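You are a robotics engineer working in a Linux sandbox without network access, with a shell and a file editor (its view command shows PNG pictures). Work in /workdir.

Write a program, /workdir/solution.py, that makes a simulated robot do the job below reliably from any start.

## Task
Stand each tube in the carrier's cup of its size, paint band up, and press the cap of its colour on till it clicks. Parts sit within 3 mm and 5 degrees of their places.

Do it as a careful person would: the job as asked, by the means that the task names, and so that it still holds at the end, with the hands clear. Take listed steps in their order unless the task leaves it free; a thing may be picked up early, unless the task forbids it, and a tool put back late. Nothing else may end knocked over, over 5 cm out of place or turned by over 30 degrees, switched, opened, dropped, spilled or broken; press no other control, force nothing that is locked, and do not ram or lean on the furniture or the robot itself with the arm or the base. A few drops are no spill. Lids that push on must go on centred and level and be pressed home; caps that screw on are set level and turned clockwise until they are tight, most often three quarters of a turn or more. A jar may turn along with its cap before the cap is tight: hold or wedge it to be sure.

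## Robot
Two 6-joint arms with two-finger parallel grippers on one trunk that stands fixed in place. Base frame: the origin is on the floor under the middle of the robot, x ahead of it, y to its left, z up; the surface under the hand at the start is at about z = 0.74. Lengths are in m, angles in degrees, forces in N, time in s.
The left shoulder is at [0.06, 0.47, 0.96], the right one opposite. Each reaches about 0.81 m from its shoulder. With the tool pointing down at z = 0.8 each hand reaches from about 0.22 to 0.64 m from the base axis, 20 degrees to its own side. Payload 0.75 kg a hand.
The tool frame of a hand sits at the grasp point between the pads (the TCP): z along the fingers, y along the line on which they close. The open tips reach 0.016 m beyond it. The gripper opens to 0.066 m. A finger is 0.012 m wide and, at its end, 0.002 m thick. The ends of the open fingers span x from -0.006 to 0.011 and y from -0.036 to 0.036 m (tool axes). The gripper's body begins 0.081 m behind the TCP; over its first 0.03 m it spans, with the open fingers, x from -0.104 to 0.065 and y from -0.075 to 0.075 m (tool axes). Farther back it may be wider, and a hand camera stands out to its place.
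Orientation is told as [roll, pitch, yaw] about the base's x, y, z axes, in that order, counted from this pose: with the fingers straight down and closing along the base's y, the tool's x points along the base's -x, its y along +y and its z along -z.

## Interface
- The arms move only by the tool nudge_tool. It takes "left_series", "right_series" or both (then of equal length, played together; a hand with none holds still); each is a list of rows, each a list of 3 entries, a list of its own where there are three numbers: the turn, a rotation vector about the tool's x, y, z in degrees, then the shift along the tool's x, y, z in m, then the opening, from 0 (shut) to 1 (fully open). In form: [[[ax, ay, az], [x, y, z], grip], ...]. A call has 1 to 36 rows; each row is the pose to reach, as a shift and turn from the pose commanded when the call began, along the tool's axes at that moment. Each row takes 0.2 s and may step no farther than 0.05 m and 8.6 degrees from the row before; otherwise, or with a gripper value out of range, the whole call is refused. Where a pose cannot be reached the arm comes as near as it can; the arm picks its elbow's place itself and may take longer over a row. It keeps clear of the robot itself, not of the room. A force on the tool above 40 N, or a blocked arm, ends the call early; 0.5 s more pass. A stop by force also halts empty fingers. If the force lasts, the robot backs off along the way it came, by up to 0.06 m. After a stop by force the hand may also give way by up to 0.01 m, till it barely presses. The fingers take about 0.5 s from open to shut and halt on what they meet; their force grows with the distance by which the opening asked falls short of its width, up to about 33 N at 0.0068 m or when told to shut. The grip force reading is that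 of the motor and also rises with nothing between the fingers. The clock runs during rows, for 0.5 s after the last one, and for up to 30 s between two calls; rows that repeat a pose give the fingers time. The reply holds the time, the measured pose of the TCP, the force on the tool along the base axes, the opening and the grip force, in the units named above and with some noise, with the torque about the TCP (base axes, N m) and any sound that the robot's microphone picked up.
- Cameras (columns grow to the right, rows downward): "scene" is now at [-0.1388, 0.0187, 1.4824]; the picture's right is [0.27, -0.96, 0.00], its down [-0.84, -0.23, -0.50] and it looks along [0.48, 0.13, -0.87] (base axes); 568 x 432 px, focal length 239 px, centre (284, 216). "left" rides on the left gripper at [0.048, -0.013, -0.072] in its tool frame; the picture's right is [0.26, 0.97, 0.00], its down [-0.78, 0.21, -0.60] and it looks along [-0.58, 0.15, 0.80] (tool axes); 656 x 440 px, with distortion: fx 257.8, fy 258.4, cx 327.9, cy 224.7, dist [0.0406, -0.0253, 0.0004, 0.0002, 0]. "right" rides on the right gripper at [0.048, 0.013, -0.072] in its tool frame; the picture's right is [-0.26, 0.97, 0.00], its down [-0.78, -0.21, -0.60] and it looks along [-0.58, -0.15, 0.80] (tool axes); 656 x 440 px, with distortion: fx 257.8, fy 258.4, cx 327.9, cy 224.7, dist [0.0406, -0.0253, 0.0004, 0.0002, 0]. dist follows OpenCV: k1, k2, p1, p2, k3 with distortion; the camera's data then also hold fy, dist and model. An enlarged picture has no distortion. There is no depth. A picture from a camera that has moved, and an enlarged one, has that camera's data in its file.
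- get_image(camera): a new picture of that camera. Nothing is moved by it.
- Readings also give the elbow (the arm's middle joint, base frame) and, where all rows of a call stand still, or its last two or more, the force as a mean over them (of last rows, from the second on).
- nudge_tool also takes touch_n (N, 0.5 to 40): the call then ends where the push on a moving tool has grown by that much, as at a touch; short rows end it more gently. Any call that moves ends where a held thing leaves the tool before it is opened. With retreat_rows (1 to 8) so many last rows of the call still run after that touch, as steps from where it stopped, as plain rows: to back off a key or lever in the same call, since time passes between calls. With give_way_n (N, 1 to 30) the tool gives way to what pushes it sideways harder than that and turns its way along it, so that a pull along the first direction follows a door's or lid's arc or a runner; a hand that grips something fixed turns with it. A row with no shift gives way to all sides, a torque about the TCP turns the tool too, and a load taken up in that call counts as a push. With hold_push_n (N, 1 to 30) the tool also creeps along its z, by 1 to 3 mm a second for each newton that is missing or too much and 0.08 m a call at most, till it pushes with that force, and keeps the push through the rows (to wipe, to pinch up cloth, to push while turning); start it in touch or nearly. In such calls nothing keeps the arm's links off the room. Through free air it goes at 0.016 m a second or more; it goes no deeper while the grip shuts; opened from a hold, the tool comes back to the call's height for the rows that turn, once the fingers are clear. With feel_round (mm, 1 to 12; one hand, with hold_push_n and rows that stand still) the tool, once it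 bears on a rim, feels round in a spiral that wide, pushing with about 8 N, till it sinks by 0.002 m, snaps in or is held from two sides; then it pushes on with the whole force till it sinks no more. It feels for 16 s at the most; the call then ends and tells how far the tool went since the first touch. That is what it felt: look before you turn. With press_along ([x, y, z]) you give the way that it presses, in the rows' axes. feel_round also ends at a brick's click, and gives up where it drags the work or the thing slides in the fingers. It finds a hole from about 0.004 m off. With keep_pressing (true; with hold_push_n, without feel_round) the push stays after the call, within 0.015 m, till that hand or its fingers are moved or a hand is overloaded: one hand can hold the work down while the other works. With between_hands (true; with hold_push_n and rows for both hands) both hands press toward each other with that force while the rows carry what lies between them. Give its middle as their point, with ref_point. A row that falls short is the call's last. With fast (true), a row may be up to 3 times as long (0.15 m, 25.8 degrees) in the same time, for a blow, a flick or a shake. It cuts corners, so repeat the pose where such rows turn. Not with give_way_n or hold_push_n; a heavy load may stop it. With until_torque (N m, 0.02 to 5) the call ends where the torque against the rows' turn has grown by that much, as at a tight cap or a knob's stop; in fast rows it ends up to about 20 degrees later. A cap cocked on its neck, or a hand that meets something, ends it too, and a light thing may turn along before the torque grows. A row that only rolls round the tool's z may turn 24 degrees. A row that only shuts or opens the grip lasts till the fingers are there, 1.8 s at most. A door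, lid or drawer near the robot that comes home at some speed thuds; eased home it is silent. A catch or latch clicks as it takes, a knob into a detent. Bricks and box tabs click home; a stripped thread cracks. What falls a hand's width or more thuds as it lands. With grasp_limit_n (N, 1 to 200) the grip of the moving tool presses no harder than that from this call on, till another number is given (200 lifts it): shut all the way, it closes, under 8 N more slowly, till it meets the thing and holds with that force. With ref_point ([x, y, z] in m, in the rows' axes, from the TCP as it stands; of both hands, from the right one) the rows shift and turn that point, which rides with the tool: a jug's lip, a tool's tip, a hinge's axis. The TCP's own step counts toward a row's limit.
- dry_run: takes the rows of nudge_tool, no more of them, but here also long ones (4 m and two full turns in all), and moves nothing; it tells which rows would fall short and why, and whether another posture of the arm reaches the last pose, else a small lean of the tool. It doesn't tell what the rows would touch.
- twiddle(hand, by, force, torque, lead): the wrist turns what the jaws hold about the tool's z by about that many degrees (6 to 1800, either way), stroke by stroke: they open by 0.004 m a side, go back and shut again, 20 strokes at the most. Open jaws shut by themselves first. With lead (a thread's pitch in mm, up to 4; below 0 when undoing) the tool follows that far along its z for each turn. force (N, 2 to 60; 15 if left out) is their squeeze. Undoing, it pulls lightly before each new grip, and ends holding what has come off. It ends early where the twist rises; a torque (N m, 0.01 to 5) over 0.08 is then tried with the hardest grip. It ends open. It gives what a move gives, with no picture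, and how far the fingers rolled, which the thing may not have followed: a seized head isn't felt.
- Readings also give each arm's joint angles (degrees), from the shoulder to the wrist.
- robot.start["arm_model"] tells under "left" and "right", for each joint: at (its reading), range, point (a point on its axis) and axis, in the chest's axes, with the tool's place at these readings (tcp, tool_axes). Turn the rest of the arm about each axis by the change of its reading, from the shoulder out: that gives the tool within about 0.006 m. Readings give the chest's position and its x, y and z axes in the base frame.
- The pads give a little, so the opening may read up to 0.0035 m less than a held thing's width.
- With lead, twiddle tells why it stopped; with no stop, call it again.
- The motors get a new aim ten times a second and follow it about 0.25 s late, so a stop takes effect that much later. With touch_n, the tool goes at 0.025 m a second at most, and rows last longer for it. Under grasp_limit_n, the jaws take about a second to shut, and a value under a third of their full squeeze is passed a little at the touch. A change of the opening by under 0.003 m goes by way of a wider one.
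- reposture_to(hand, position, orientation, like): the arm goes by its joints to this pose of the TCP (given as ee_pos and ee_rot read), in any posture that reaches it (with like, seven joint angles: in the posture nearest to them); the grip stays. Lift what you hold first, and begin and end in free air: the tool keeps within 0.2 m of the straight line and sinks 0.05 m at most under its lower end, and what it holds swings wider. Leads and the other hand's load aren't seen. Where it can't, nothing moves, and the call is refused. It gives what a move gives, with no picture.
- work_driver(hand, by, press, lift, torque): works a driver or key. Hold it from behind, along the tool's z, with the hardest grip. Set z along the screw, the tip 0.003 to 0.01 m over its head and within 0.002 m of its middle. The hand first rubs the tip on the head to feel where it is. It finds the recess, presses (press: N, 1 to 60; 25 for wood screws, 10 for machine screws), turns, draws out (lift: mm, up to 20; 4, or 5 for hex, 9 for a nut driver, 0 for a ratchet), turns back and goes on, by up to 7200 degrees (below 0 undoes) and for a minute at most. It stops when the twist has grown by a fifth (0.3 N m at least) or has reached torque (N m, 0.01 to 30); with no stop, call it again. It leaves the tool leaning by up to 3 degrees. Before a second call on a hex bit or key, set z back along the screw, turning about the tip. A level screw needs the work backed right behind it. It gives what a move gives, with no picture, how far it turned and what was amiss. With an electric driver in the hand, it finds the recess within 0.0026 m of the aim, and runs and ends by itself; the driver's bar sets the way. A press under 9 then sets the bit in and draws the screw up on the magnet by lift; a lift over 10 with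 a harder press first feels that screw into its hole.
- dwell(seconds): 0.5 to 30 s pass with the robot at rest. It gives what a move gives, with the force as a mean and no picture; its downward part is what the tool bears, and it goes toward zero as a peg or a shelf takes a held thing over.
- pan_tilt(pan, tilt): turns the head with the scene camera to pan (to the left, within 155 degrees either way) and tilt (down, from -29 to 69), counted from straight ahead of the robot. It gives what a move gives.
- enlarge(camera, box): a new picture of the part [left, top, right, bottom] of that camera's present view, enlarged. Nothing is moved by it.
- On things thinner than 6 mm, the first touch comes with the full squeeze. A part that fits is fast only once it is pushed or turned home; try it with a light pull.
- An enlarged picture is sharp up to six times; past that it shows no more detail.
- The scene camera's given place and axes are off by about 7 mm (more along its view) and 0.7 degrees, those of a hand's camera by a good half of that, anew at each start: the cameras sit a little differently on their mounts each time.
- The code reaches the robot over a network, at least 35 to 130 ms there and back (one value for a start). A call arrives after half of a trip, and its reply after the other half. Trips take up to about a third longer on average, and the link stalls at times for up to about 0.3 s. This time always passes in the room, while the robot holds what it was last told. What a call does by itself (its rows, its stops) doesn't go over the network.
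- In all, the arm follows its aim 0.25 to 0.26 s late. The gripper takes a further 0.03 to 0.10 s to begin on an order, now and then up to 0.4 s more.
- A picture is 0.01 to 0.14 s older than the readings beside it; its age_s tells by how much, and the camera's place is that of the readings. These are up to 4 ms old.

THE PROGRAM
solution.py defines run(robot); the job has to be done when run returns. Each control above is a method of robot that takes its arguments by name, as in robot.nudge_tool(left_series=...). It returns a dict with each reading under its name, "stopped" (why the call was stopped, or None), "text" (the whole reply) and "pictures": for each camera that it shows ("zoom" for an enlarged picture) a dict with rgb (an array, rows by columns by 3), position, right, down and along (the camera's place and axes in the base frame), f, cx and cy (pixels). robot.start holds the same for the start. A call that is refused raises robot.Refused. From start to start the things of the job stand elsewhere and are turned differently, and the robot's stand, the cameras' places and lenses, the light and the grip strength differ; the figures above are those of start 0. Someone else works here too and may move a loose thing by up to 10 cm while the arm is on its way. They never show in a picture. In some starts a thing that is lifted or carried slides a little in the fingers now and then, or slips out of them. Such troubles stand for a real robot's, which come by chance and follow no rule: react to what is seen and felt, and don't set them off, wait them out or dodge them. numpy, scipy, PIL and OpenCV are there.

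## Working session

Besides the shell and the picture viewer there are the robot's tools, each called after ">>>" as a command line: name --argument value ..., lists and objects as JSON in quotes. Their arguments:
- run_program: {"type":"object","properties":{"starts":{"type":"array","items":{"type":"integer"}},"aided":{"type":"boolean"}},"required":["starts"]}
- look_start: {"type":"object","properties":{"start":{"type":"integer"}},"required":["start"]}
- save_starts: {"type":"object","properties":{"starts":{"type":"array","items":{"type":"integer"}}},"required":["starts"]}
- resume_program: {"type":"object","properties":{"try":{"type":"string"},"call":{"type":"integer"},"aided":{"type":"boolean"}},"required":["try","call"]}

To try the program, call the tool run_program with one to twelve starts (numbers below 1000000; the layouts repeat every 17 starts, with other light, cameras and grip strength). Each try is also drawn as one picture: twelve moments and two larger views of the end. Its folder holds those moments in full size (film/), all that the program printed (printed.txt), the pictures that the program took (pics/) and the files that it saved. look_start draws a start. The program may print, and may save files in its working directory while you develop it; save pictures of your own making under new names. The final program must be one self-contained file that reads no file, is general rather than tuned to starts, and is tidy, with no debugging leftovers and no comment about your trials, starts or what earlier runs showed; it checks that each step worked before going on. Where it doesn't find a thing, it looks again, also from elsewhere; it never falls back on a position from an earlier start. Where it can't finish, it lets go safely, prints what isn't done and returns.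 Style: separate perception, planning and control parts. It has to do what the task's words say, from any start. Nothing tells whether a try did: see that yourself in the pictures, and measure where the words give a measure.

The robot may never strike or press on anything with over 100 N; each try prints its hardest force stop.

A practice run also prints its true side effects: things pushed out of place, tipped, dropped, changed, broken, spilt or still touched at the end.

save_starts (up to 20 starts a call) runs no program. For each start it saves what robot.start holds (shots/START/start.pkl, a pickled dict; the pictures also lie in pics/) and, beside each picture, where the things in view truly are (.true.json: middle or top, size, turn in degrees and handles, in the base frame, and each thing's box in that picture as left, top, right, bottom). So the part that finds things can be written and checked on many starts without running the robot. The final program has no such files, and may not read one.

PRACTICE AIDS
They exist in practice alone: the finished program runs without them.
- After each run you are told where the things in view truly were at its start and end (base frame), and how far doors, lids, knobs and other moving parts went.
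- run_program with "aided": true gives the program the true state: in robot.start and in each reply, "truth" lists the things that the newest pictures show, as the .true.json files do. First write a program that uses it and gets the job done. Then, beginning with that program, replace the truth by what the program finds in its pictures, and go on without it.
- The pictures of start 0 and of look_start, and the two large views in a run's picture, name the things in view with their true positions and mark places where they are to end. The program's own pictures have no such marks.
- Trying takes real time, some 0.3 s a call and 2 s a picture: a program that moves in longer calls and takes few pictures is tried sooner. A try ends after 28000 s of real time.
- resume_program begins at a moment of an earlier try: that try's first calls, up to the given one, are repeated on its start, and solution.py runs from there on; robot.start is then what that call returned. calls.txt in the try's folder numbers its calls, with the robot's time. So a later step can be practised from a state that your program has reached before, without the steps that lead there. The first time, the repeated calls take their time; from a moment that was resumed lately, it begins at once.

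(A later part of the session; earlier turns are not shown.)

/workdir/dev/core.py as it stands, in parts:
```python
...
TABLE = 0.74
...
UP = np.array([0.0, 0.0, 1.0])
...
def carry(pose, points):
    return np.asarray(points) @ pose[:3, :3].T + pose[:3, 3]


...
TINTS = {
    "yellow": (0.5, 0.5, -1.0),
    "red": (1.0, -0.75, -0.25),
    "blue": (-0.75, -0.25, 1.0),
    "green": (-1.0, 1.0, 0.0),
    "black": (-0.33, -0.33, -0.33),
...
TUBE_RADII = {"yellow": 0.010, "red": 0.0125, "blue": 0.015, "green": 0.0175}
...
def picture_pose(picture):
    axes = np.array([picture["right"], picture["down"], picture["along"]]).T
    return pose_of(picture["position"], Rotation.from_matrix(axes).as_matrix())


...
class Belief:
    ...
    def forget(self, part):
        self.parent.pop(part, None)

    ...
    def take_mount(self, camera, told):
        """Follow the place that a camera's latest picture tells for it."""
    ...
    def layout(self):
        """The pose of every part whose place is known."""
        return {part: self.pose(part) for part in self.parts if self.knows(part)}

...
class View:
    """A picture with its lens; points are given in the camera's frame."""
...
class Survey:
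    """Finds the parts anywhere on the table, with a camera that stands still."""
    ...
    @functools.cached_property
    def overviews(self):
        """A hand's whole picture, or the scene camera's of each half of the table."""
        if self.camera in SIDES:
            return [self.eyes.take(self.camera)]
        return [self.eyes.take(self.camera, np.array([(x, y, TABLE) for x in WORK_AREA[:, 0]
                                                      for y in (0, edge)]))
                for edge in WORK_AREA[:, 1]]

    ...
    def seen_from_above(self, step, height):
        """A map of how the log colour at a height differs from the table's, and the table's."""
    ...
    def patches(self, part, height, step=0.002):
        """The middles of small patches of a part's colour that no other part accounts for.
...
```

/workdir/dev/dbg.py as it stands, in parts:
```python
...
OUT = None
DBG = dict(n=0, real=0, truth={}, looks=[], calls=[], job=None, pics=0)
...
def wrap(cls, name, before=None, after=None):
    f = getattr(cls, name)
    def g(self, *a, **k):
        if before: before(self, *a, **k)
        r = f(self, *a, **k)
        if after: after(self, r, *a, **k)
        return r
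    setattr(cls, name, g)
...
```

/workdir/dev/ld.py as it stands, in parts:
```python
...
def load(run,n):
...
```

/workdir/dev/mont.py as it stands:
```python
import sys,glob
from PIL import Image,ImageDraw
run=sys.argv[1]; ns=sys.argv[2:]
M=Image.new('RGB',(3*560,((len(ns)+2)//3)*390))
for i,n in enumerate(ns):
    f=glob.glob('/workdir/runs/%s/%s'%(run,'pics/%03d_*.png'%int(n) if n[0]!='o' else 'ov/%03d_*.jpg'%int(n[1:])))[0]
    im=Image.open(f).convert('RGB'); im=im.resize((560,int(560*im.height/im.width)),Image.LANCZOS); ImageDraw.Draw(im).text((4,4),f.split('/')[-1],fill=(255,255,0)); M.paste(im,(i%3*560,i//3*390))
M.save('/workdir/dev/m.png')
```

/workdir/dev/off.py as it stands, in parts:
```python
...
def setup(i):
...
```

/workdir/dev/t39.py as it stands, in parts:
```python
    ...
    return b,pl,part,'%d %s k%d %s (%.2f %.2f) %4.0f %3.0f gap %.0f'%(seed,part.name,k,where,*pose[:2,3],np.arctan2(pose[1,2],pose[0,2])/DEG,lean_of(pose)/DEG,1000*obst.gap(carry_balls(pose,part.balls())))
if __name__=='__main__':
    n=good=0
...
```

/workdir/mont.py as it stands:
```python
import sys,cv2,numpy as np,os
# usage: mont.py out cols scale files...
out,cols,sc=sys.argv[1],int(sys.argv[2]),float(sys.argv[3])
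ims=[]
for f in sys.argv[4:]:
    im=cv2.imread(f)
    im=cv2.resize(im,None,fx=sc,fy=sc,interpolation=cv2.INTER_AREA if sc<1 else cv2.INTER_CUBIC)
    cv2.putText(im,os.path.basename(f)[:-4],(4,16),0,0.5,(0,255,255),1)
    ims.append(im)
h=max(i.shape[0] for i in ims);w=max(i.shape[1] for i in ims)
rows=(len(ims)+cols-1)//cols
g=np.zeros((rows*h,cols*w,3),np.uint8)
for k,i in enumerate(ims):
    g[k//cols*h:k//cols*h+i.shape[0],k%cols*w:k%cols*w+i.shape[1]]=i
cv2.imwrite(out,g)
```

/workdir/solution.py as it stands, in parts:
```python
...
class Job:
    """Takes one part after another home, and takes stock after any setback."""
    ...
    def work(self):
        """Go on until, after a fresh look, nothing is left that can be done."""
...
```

```bash
cd /workdir; for s in 122 140 147 157; do echo == $s; tail -3 runs/039_start$s/out.txt | cut -c1-160; ls -la --time-style=full-iso runs/039_start$s/pics | tail -2; done; cat runs/039_start133/out.txt | cut -c1-150; cat runs/039_start133/calls.txt | paste - - -; ls -la --time-style=full-iso runs/039_start133/pics | tail -4; dmesg 2>/dev/null | tail; ps aux --sort=-rss | head -8
```

```text
== 122
     20 scene yellow tube found n 212 share 0.78 sur 0.7 innov [ 2.51  1.66 -3.54] err [-9.98 -0.41 -4.21] tilt 90/90.0
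   search red tube True [381.28 213.17 766.18] err [-8.72 -0.83 -3.82] tilt 90/90.5
     23 scene red tube found n 236 share 0.84 sur 0.6 innov [ 1.09  0.46 -1.55] err [-8.43 -0.66 -4.32] tilt 90/90.5
-rw-r--r-- 1 agent agent    197 1970-01-01 00:00:00.000000000 +0000 030_zoom.json
-rw-r--r-- 1 agent agent 373978 1970-01-01 00:00:00.000000000 +0000 030_zoom.png
== 140
      mount [0. 0. 0. 0. 0. 0.] sd [3.5 3.5 8.  0.4 0.4 0.4]
57 [210s cpu 25] calibrate right
      poor 64 right carrier seen 0.86 share 0.99 surprise 5.5
-rw-r--r-- 1 agent agent    276 1970-01-01 00:00:00.000000000 +0000 077_right.json
-rw-r--r-- 1 agent agent 362549 1970-01-01 00:00:00.000000000 +0000 077_right.png
== 147
     20 scene yellow tube found n 212 share 0.81 sur 0.4 innov [ 1.62  1.1  -2.06] err [-4.3  -3.55 -2.62] tilt 90/89.9
   search red tube True [434.77 257.21 769.02] err [-5.23 -6.79 -0.98] tilt 90/90.6
     25 scene red tube found n 236 share 0.87 sur 0.4 innov [-0.28 -0.14  0.37] err [-5.35 -6.91 -0.77] tilt 90/90.7
-rw-r--r-- 1 agent agent    195 1970-01-01 00:00:00.000000000 +0000 036_zoom.json
-rw-r--r-- 1 agent agent 306497 1970-01-01 00:00:00.000000000 +0000 036_zoom.png
== 157
     26 scene blue cap found n 73 share 0.99 sur 0.1 innov [-0.08  0.08  0.1 ] err [ -0.86 -18.51   0.3 ] tilt 0/0.1
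   search green cap True [369.54 -74.43 750.3 ] err [  3.54 -13.43   0.3 ] tilt 0/0.0
     30 scene green cap found n 82 share 0.96 sur 0.1 innov [-0.12  0.03  0.17] err [  3.55 -13.44   0.31] tilt 0/0.0
-rw-r--r-- 1 agent agent    198 1970-01-01 00:00:00.000000000 +0000 047_zoom.json
-rw-r--r-- 1 agent agent 327742 1970-01-01 00:00:00.000000000 +0000 047_zoom.png
0 [0s cpu 0] work
0 [0s cpu 0] take_stock
0 [0s cpu 0] back_off left
0 [0s cpu 0] back_off right
0 [0s cpu 0] survey
   search carrier True [500.68 -73.98 739.99] err [12.85 -2.66 -0.01] tilt 0/0.0
     13 scene carrier found n 509 share 0.92 sur 0.1 innov [ 0.71 -0.08 -0.83] err [12.84 -2.65 -0.01] tilt 0/0.0
   search yellow tube True [404.97 240.2  764.23] err [14.97 -1.8  -1.77] tilt 90/90.0
     18 scene yellow tube found n 212 share 0.91 sur 0.4 innov [ 2.77  1.31 -3.94] err [15.33 -1.45 -2.53] tilt 90/90.1
   search red tube True [406.24 112.21 766.82] err [16.24 -1.79 -3.18] tilt 90/90.0
     21 scene red tube found n 236 share 0.84 sur 0.5 innov [ 1.3   0.29 -1.79] err [16.62 -1.66 -3.84] tilt 90/90.0
   search blue tube False  
   search green tube True [408.22 176.88 773.24] err [18.22 -1.12 -3.76] tilt 90/89.7
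     18 scene green tube found n 284 share 0.90 sur 0.5 innov [ 0.97  0.34 -1.36] err [18.59 -0.95 -4.34] tilt 90/89.7
   search yellow cap True [ 322.86 -193.12  750.29] err [13.86 -2.12  0.29] tilt 0/0.0
     15 scene yellow cap found n 58 share 0.86 sur 0.2 innov [ 0.15 -0.04 -0.27] err [13.85 -2.18  0.29] tilt 0/0.0
   search red cap True [ 318.61 -102.15  750.3 ] err [13.61 -2.15  0.3 ] tilt 0/0.0
     15 scene red cap found n 65 share 0.92 sur 0.0 innov [ 0.03  0.02 -0.03] err [13.61 -2.16  0.3 ] tilt 0/0.0
   search blue cap True [ 430.33 -299.94  750.3 ] err [14.33 -2.94  0.3 ] tilt 0/0.0
     16 scene blue cap found n 73 share 0.92 sur 0.1 innov [ 0.04 -0.   -0.04] err [14.35 -2.96  0.3 ] tilt 0/0.0
   search green cap True [ 509.75 -258.86  750.3 ] err [15.75 -3.86  0.3 ] tilt 0/0.0
     25 scene green cap found n 81 share 1.00 sur 0.1 innov [-0.04  0.02  0.05] err [15.76 -3.86  0.3 ] tilt 0/0.1
1 1.3 s reposture_to	2 2.6 s reposture_to	3 4.0 s reposture_to
4 5.2 s reposture_to	5 6.5 s reposture_to	6 7.7 s reposture_to
7 8.9 s reposture_to	8 10.1 s pan_tilt	9 11.5 s dwell
10 11.7 s get_image	11 11.8 s enlarge	12 12.0 s enlarge
13 12.2 s enlarge	14 13.1 s enlarge	15 13.3 s enlarge
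16 13.9 s enlarge	17 14.5 s enlarge	18 15.1 s enlarge
19 15.9 s enlarge	20 16.4 s enlarge	21 17.1 s enlarge
22 17.7 s enlarge	23 18.4 s enlarge	24 19.4 s enlarge
25 20.0 s enlarge	26 21.6 s enlarge	27 22.8 s enlarge
28 29.2 s enlarge	29 32.6 s pan_tilt	30 34.1 s dwell
-rw-r--r-- 1 agent agent    189 1970-01-01 00:00:00.000000000 +0000 030_zoom.json
-rw-r--r-- 1 agent agent 315365 1970-01-01 00:00:00.000000000 +0000 030_zoom.png
-rw-r--r-- 1 agent agent    188 1970-01-01 00:00:00.000000000 +0000 032_zoom.json
-rw-r--r-- 1 agent agent 288710 1970-01-01 00:00:00.000000000 +0000 032_zoom.png
USER       PID %CPU %MEM    VSZ   RSS TTY      STAT START   TIME COMMAND
root         1  0.7  0.3  67580 15208 ?        S<Ll Dec23   5:50 /process_api --firecracker-init --addr 0.0.0.0:2024 --max-ws-buffer-size 32768 --block-local-connections --log-vsock-port 5002 --control-vsock-port 5001 --listen-vsock-port 2024 --tcp-readiness-only --auth-required
agent    24292  0.0  0.1   7112  4208 ?        R    05:52   0:00 ps aux --sort=-rss
agent      444  0.0  0.0   6084  3536 ?        Ss   Dec23   0:00 bash /dev/fd/3
agent    24265  0.0  0.0   6084  3284 ?        S    05:52   0:00 bash /dev/fd/3
agent    24293  0.0  0.0   7696  3264 ?        S    05:52   0:00 head -8
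agent    24266  0.0  0.0   5824  2988 ?        S    05:52   0:00 bash /dev/fd/3
```

```bash
cd /workdir/dev; cat stop_survey.py; cat > mem.py <<'E'
import resource
def _stop(self, r):
    print('peak MB', resource.getrusage(resource.RUSAGE_SELF).ru_maxrss // 1024, 'calls', DBG['n'], 'cpu %.0f' % time.process_time())
    Job.work = lambda self: None
    raise StopIteration
wrap(Job, 'survey', after=_stop)
def run(robot):
    global OUT
    DBG['t0'] = time.time(); OUT = open('out.txt', 'w')
    print('base MB', resource.getrusage(resource.RUSAGE_SELF).ru_maxrss // 1024)
    try: Job(robot).work()
    except StopIteration: pass
_run_mem = run
E
cat build.py; python3 build.py mem.py; cat >> ../solution.py <<'E'
run = _run_mem
E
grep -n "\.rgb\|slope_maps\|\.smooth" src/*.py dbg.py
```

```text
def _stop(self, r):
    for p in self.parts: say('  FINAL', p.name, err(self.belief, p) or 'LOST')
    raise StopIteration
wrap(Job, 'survey', after=_stop)
_run2 = run
def run(robot):
    try: _run2(robot)
    except StopIteration: pass
import sys,glob,py_compile
src=''.join(open(f).read() for f in sorted(glob.glob('/workdir/dev/src/*.py')))
open('/workdir/dev/core.py','w').write(src)
if 'clean' not in sys.argv:
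    d=open('/workdir/dev/dbg.py').read().replace('EXTRA',open('/workdir/dev/dbg2.py').read())
    src+="\nQUIET=('travel','park','home','steer','posture_with','sink','posture_for','bring','allow_slide','observe','holds','check_hold','shift','over_mouth','offset','mouth','done','seated','next_part','look_at_load','approach','outlooks')\n"+d
    for f in sys.argv[1:]: src+=open(f).read()
open('/workdir/solution.py','w').write(src)
py_compile.compile('/workdir/solution.py',doraise=True)
src/c_vision.py:20:        self.rgb = np.asarray(picture["rgb"], np.float32)
src/c_vision.py:21:        self.size = np.array(self.rgb.shape[1::-1])
src/c_vision.py:25:        self.smooth = cv2.GaussianBlur(self.rgb, (0, 0), 0.6)
src/c_vision.py:26:        self.slope_maps = {}
src/c_vision.py:43:        return cv2.remap(self.smooth, pixels.astype(np.float32), None, cv2.INTER_CUBIC,
src/c_vision.py:48:        if blur not in self.slope_maps:
src/c_vision.py:49:            soft = cv2.GaussianBlur(log_colour(self.rgb), (0, 0), blur)
src/c_vision.py:52:            self.slope_maps[blur] = maps
src/c_vision.py:54:        return self.slope_maps[blur][index[..., 1], index[..., 0]]
dbg.py:57:    if not hasattr(view, 'canvas'): view.canvas = np.ascontiguousarray(view.rgb[:, :, ::-1].astype(np.uint8))
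```

>>> run_program --starts '[133,122]' --aided true

```text
start 133: the program ran to its end; ended at 73 s after 50 calls; force stops 0; side effects: none; picture: runs/040_start133/film.png
truly, at the start (base frame, m): tube carrier middle [0.492, -0.067, 0.763], turned 136.0 degrees; yellow banded tube middle [0.39, 0.242, 0.766], turned -90.0 degrees; red banded tube middle [0.39, 0.114, 0.77], turned -90.0 degrees; blue banded tube middle [0.39, 0.306, 0.773], turned -90.0 degrees; green banded tube middle [0.39, 0.178, 0.777], turned -90.0 degrees; end cap middle [0.309, -0.191, 0.75], turned 12.0 degrees; end cap middle [0.305, -0.1, 0.75], turned 112.0 degrees; end cap middle [0.416, -0.297, 0.75], turned 176.0 degrees; end cap middle [0.494, -0.255, 0.75], turned -7.0 degrees
truly, at the end (base frame, m): tube carrier middle [0.492, -0.067, 0.763], turned 136.0 degrees; yellow banded tube middle [0.39, 0.242, 0.766], turned -90.0 degrees; red banded tube middle [0.39, 0.114, 0.77], turned -90.0 degrees; blue banded tube middle [0.39, 0.306, 0.773], turned -90.0 degrees; green banded tube middle [0.39, 0.178, 0.777], turned -90.0 degrees; end cap middle [0.309, -0.191, 0.75], turned 12.0 degrees; end cap middle [0.305, -0.1, 0.75], turned 112.0 degrees; end cap middle [0.416, -0.297, 0.75], turned 176.0 degrees; end cap middle [0.494, -0.255, 0.75], turned -7.0 degrees
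base MB 85
peak MB 552 calls 50 cpu 48

start 122: the program ran to its end; ended at 30 s after 32 calls; force stops 0; side effects: none; picture: runs/040_start122/film.png
truly, at the start (base frame, m): tube carrier middle [0.534, -0.013, 0.763], turned -177.0 degrees; yellow banded tube middle [0.39, 0.342, 0.766], turned -90.0 degrees; red banded tube middle [0.39, 0.214, 0.77], turned -90.0 degrees; blue banded tube middle [0.39, 0.406, 0.773], turned -90.0 degrees; green banded tube middle [0.39, 0.278, 0.777], turned -90.0 degrees; end cap middle [0.365, -0.272, 0.75], turned 3.0 degrees; end cap middle [0.325, 0.089, 0.75], turned 157.0 degrees; end cap middle [0.438, -0.216, 0.75], turned 90.0 degrees; end cap middle [0.468, -0.288, 0.75], turned -145.0 degrees
truly, at the end (base frame, m): tube carrier middle [0.534, -0.013, 0.763], turned -177.0 degrees; yellow banded tube middle [0.39, 0.342, 0.766], turned -90.0 degrees; red banded tube middle [0.39, 0.214, 0.77], turned -90.0 degrees; blue banded tube middle [0.39, 0.406, 0.773], turned -90.0 degrees; green banded tube middle [0.39, 0.278, 0.777], turned -90.0 degrees; end cap middle [0.365, -0.272, 0.75], turned 3.0 degrees; end cap middle [0.325, 0.089, 0.75], turned 157.0 degrees; end cap middle [0.438, -0.216, 0.75], turned 90.0 degrees; end cap middle [0.468, -0.288, 0.75], turned -145.0 degrees
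base MB 85
peak MB 698 calls 32 cpu 20
```

```bash
cd /workdir/dev; export OMP_NUM_THREADS=1 OPENBLAS_NUM_THREADS=1; python3 -c "
import pickle; s=pickle.load(open('/workdir/shots/0/start.pkl','rb')); print({k:(type(v['rgb']),v['rgb'].dtype,v['rgb'].shape) for k,v in s['pictures'].items()})"; cat ../runs/040_start133/out.txt | cut -c1-150 | sed -n 6,40p; cat ../runs/040_start133/calls.txt | paste - - - - - | cut -c1-150; ls ../runs/040_start133/pics/*.png | xargs -n1 basename | tr '\n' ' '
```

```text
{'scene': (<class 'numpy.ndarray'>, dtype('uint8'), (432, 568, 3)), 'right': (<class 'numpy.ndarray'>, dtype('uint8'), (440, 656, 3)), 'left': (<class 'numpy.ndarray'>, dtype('uint8'), (440, 656, 3))}
   search carrier True [496.27 -68.81 740.  ] err [ 8.43  2.51 -0.  ] tilt 0/0.0
     13 scene carrier found n 510 share 0.92 sur 0.3 innov [ 0.47 -0.05 -0.58] err [ 8.61  2.43 -0.  ] tilt 0/0.0
   search yellow tube True [400.37 244.86 764.46] err [10.37  2.86 -1.54] tilt 90/89.9
     18 scene yellow tube found n 212 share 0.83 sur 0.4 innov [ 2.58  1.22 -3.7 ] err [10.59  3.05 -1.94] tilt 90/89.9
   search red tube True [401.95 116.98 766.71] err [11.95  2.98 -3.29] tilt 90/90.0
     21 scene red tube found n 236 share 0.85 sur 0.5 innov [ 1.38  0.3  -1.91] err [12.34  3.12 -3.98] tilt 90/90.0
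   search blue tube False  
   search green tube True [403.12 181.36 774.05] err [13.12  3.36 -2.95] tilt 90/89.8
     18 scene green tube found n 284 share 0.89 sur 1.1 innov [ 1.49  0.49 -1.95] err [13.5   3.52 -3.51] tilt 90/89.8
   search yellow cap True [ 318.84 -188.19  750.29] err [9.84 2.81 0.29] tilt 0/0.0
     15 scene yellow cap found n 58 share 0.88 sur 0.2 innov [ 0.17 -0.05 -0.31] err [9.82 2.76 0.29] tilt 0/0.0
   search red cap True [314.5 -97.4 750.3] err [9.5 2.6 0.3] tilt 0/0.0
     15 scene red cap found n 65 share 0.95 sur 0.0 innov [ 0.03  0.01 -0.05] err [9.49 2.6  0.3 ] tilt 0/0.0
   search blue cap True [ 426.21 -294.91  750.3 ] err [10.21  2.09  0.3 ] tilt 0/0.0
     16 scene blue cap found n 73 share 0.97 sur 0.0 innov [ 0.06  0.   -0.06] err [10.22  2.08  0.3 ] tilt 0/0.0
   search green cap True [ 505.54 -253.73  750.3 ] err [11.54  1.27  0.3 ] tilt 0/0.0
     24 scene green cap found n 81 share 1.00 sur 0.1 innov [-0.01  0.02  0.02] err [11.55  1.27  0.3 ] tilt 0/0.1
   search blue tube False  
   search blue tube False  
45 [82s cpu 46] overlook left 
   search blue tube True [392.44 296.11 773.49] err [ 2.44 -9.89  0.49] tilt 90/90.0
     50 left blue tube found n 150 share 0.91 sur 0.1 innov [ 0.01  0.01 -0.01] err [ 2.47 -9.93  0.52] tilt 90/90.0
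1 1.3 s reposture_to	2 2.7 s reposture_to	3 4.0 s reposture_to	4 5.3 s reposture_to	5 6.5 s reposture_to
6 7.7 s reposture_to	7 8.9 s reposture_to	8 10.1 s pan_tilt	9 11.6 s dwell	10 11.7 s get_image
11 11.8 s enlarge	12 12.0 s enlarge	13 12.2 s enlarge	14 13.6 s enlarge	15 13.8 s enlarge
16 14.5 s enlarge	17 15.5 s enlarge	18 16.2 s enlarge	19 17.4 s enlarge	20 17.9 s enlarge
21 18.9 s enlarge	22 19.6 s enlarge	23 20.6 s enlarge	24 21.3 s enlarge	25 22.2 s enlarge
26 24.7 s enlarge	27 34.5 s enlarge	28 38.9 s pan_tilt	29 40.4 s dwell	30 40.5 s get_image
31 40.7 s enlarge	32 40.8 s enlarge	33 41.0 s enlarge	34 41.3 s enlarge	35 45.1 s enlarge
36 53.1 s pan_tilt	37 54.5 s dwell	38 54.7 s get_image	39 54.9 s enlarge	40 55.0 s enlarge
41 55.3 s enlarge	42 55.5 s enlarge	43 58.0 s enlarge	44 58.6 s enlarge	45 65.4 s enlarge
46 68.5 s reposture_to	47 69.7 s reposture_to	48 71.0 s reposture_to	49 72.5 s dwell	50 72.6 s get_image
000_left.png 000_right.png 000_scene.png 012_scene.png 013_zoom.png 014_zoom.png 015_zoom.png 016_zoom.png 017_zoom.png 018_zoom.png 019_zoom.png 020_zoom.png 021_zoom.png 023_zoom.png 024_zoom.png 025_zoom.png 026_zoom.png 027_zoom.png 028_zoom.png 029_zoom.png 031_zoom.png 036_scene.png 037_zoom.png 038_zoom.png 039_zoom.png 040_zoom.png 041_zoom.png 045_scene.png 046_zoom.png 047_zoom.png 048_zoom.png 049_zoom.png 050_zoom.png 051_zoom.png 052_zoom.png 059_left.png 
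```

```bash
cd /workdir/dev; python3 mont.py 040_start133 12 14 15 17 27 28
```

```text
(no output)
```

View /workdir/dev/m.png

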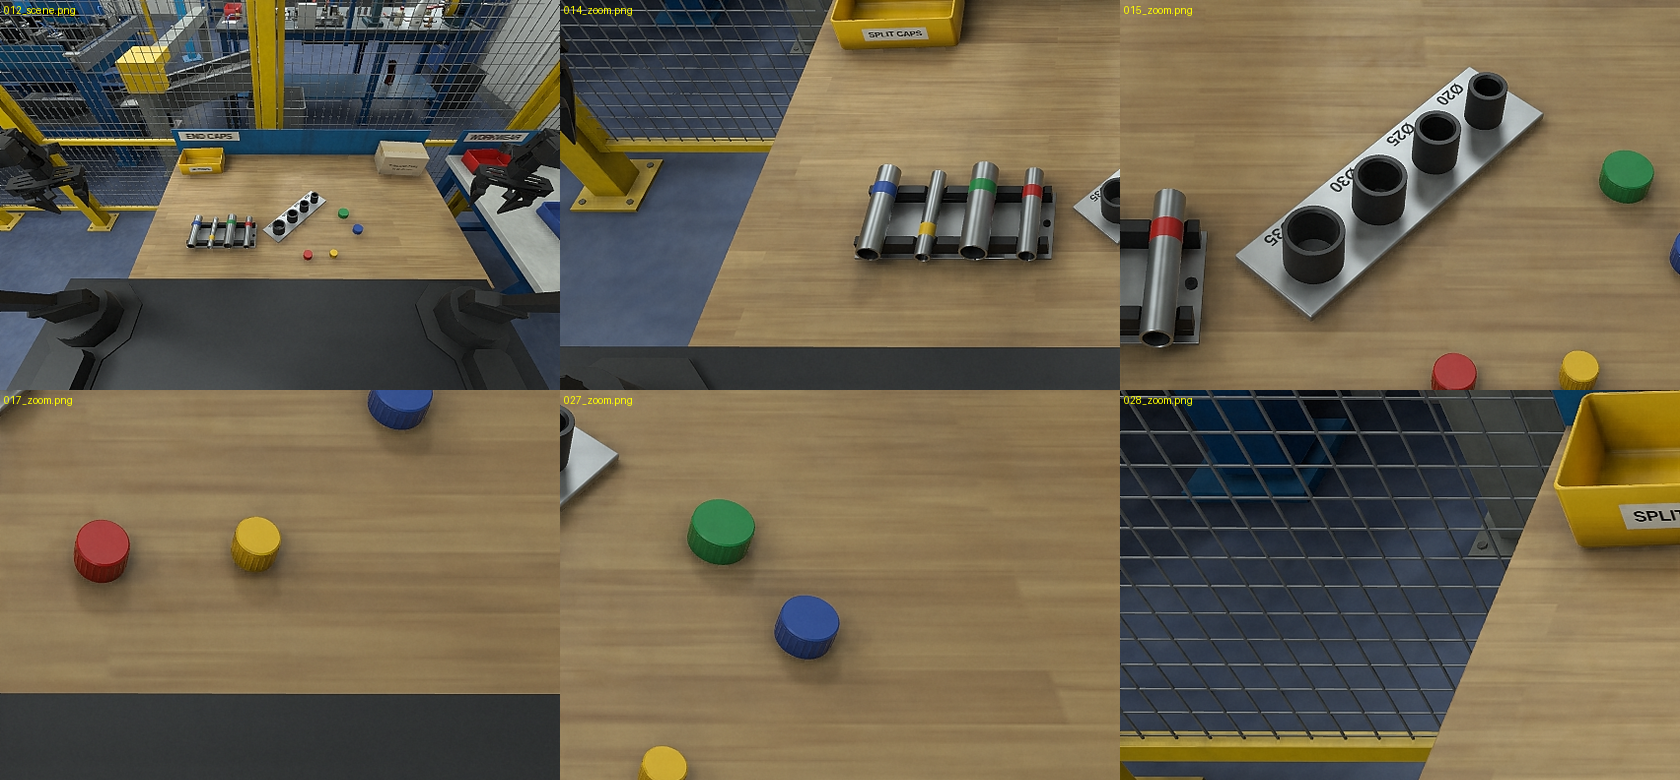

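```bash
cd /workdir/dev; cat t44.py; echo ------; cat t45.py; cat ../runs/040_start133/pics/014_zoom.json
```

```text
from off import *
for i in (0,2,4):
    b,pl=setup(i)
    for s in SIDES:
        for x,y in Job.LOOKOUTS:
            T=np.array([x,y*b.chains[s].sign,TABLE]); q=pl.overlooking(s,T)
            if q is None: print(i,s,T,None); continue
            tool=b.chains[s].pose(q)
            try: n=len(pl.route(s,q))
            except Setback: n='NOROUTE'
            if x<0.3: print(i,s,T,q/DEG,'eye',carry(tool,b.chains[s].camera[:3,3]),n)
            b.joints[s]=q
        b.joints[s]=pl.parked(s)
------
"""absolute tint at the middle of painted surfaces, over all logged looks"""
from core import *
import pickle,glob,collections,sys
np.set_printoptions(precision=2, suppress=True, linewidth=200)
carrier=Carrier(); tubes={c:Tube(c,carrier) for c in TUBE_RADII}; parts={p.name:p for t in tubes.values() for p in (t,Cap(t))}
S=collections.defaultdict(list); F=[]
for f in sorted(glob.glob('/workdir/runs/0[23]*/log.pkl')):
    run=f[:-8]
    try: L=pickle.load(open(f,'rb'))['looks']
    except Exception as e: continue
    for l in L:
        if l['part'] not in parts or l.get('result')!='found' or l['parents'].get(l['part']) is not None: continue
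        p=parts[l['part']]; s=l['sighting']; im=cv2.imread('%s/ov/%03d_%s.jpg'%(run,l['n'],l['camera']))
        if im is None or len(s)<6: continue
        v=View(l['camera'],dict(l['meta'],rgb=im[:,:,::-1])); pose=s[0]; eye=inverse(pose)[:3,3]
        c=np.array([0,0,np.mean(p.band)])+p.radius*unit(eye*(1,1,0)) if isinstance(p,Tube) else np.zeros(3)
        pts=carry(pose,box_around(c,0.003))
        if not v.shows(pts).all(): continue
        col=np.median(log_colour(v.sample(v.project(pts)[None]))[0],axis=0); t=col@TINTS[p.colour]
        tr=l['truth'].get(p.name); wrong=tr is not None and length(carry(l['cam'],pose[:3,3])-tr['centre'])>0.05
        if wrong: F.append((run[-12:],l['n'],p.name,round(float(t),2)))
        elif s[3]>0.8: S[p.name,l['camera']=='scene'].append(t)
for k in sorted(S): print(k,len(S[k]),np.percentile(S[k],[0,1,5,50,95]))
print(F)
{"position": [-0.1248, 0.0, 1.4957], "right": [-0.0001, -1.0, 0.0], "down": [-0.7667, 0.0, -0.642], "along": [0.642, 0.0, -0.7667], "f": 717.1, "cx": 570.1, "cy": 160.2, "age_s": 0.03}
```

```bash
cd /workdir/dev; export OMP_NUM_THREADS=1 OPENBLAS_NUM_THREADS=1; cat > t47.py <<'E'
"""patch masks from the first overviews of every logged run"""
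from off import *
import glob,sys
def overviews(run):
    fs=sorted(glob.glob(run+'/pics/*.png'),key=lambda f:int(f.split('/')[-1].split('_')[0]))
    k=[j for j,f in enumerate(fs) if f.endswith('scene.png') and not f.endswith('000_scene.png')][0]
    return [dict(json.load(open(f[:-3]+'json')),rgb=cv2.imread(f)[:,:,::-1].copy()) for f in fs[k+1:k+3]]
class FE: pass
def survey(run):
    i=int(run.split('start')[-1])%17; b,pl=setup(i); truth=b.layout()
    for p in b.parts: b.forget(p)
    e=FE(); e.belief=b; s=Survey(e,'scene'); ps=overviews(run)
    b.take_mount('scene',picture_pose(ps[0])); s.__dict__['overviews']=[View('scene',p) for p in ps]
    return s,pl,truth
if __name__=='__main__':
    s,pl,truth=survey('/workdir/runs/'+sys.argv[1]); part=pl.tubes[sys.argv[2]]
    h=TABLE+part.height_in_rack
    print(np.array(s.patches(part,h)), carry(truth[part],np.mean(part.band)*UP))
    change,table=s.seen_from_above(0.002,h); rises=np.stack([change@TINTS[n] for n in TUBE_RADII]); own=change@TINTS[part.colour]
    least=max(0.45,0.2-table@TINTS[part.colour]); print(table,least); mask=(own>least)&(own>=rises.max(axis=0)-1e-6)
    im=np.clip(np.exp(change+table)-20,0,255).astype(np.uint8)[:,:,::-1]; m=im.copy(); m[mask]=(255,0,255)
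    cv2.imwrite('m.png',cv2.resize(np.vstack([im[::-1,::-1],m[::-1,::-1]]),None,fx=1.6,fy=1.6))
E
python3 t47.py 040_start133 blue
```

```text
[[ 0.4  -0.28  0.77]
 [ 0.7   0.53  0.77]
 [ 0.56  0.5   0.77]
 [ 0.77  0.55  0.77]
 [ 0.73  0.53  0.77]] [0.42 0.31 0.77]
[5.08 4.93 4.66] 0.5820844888687133
```

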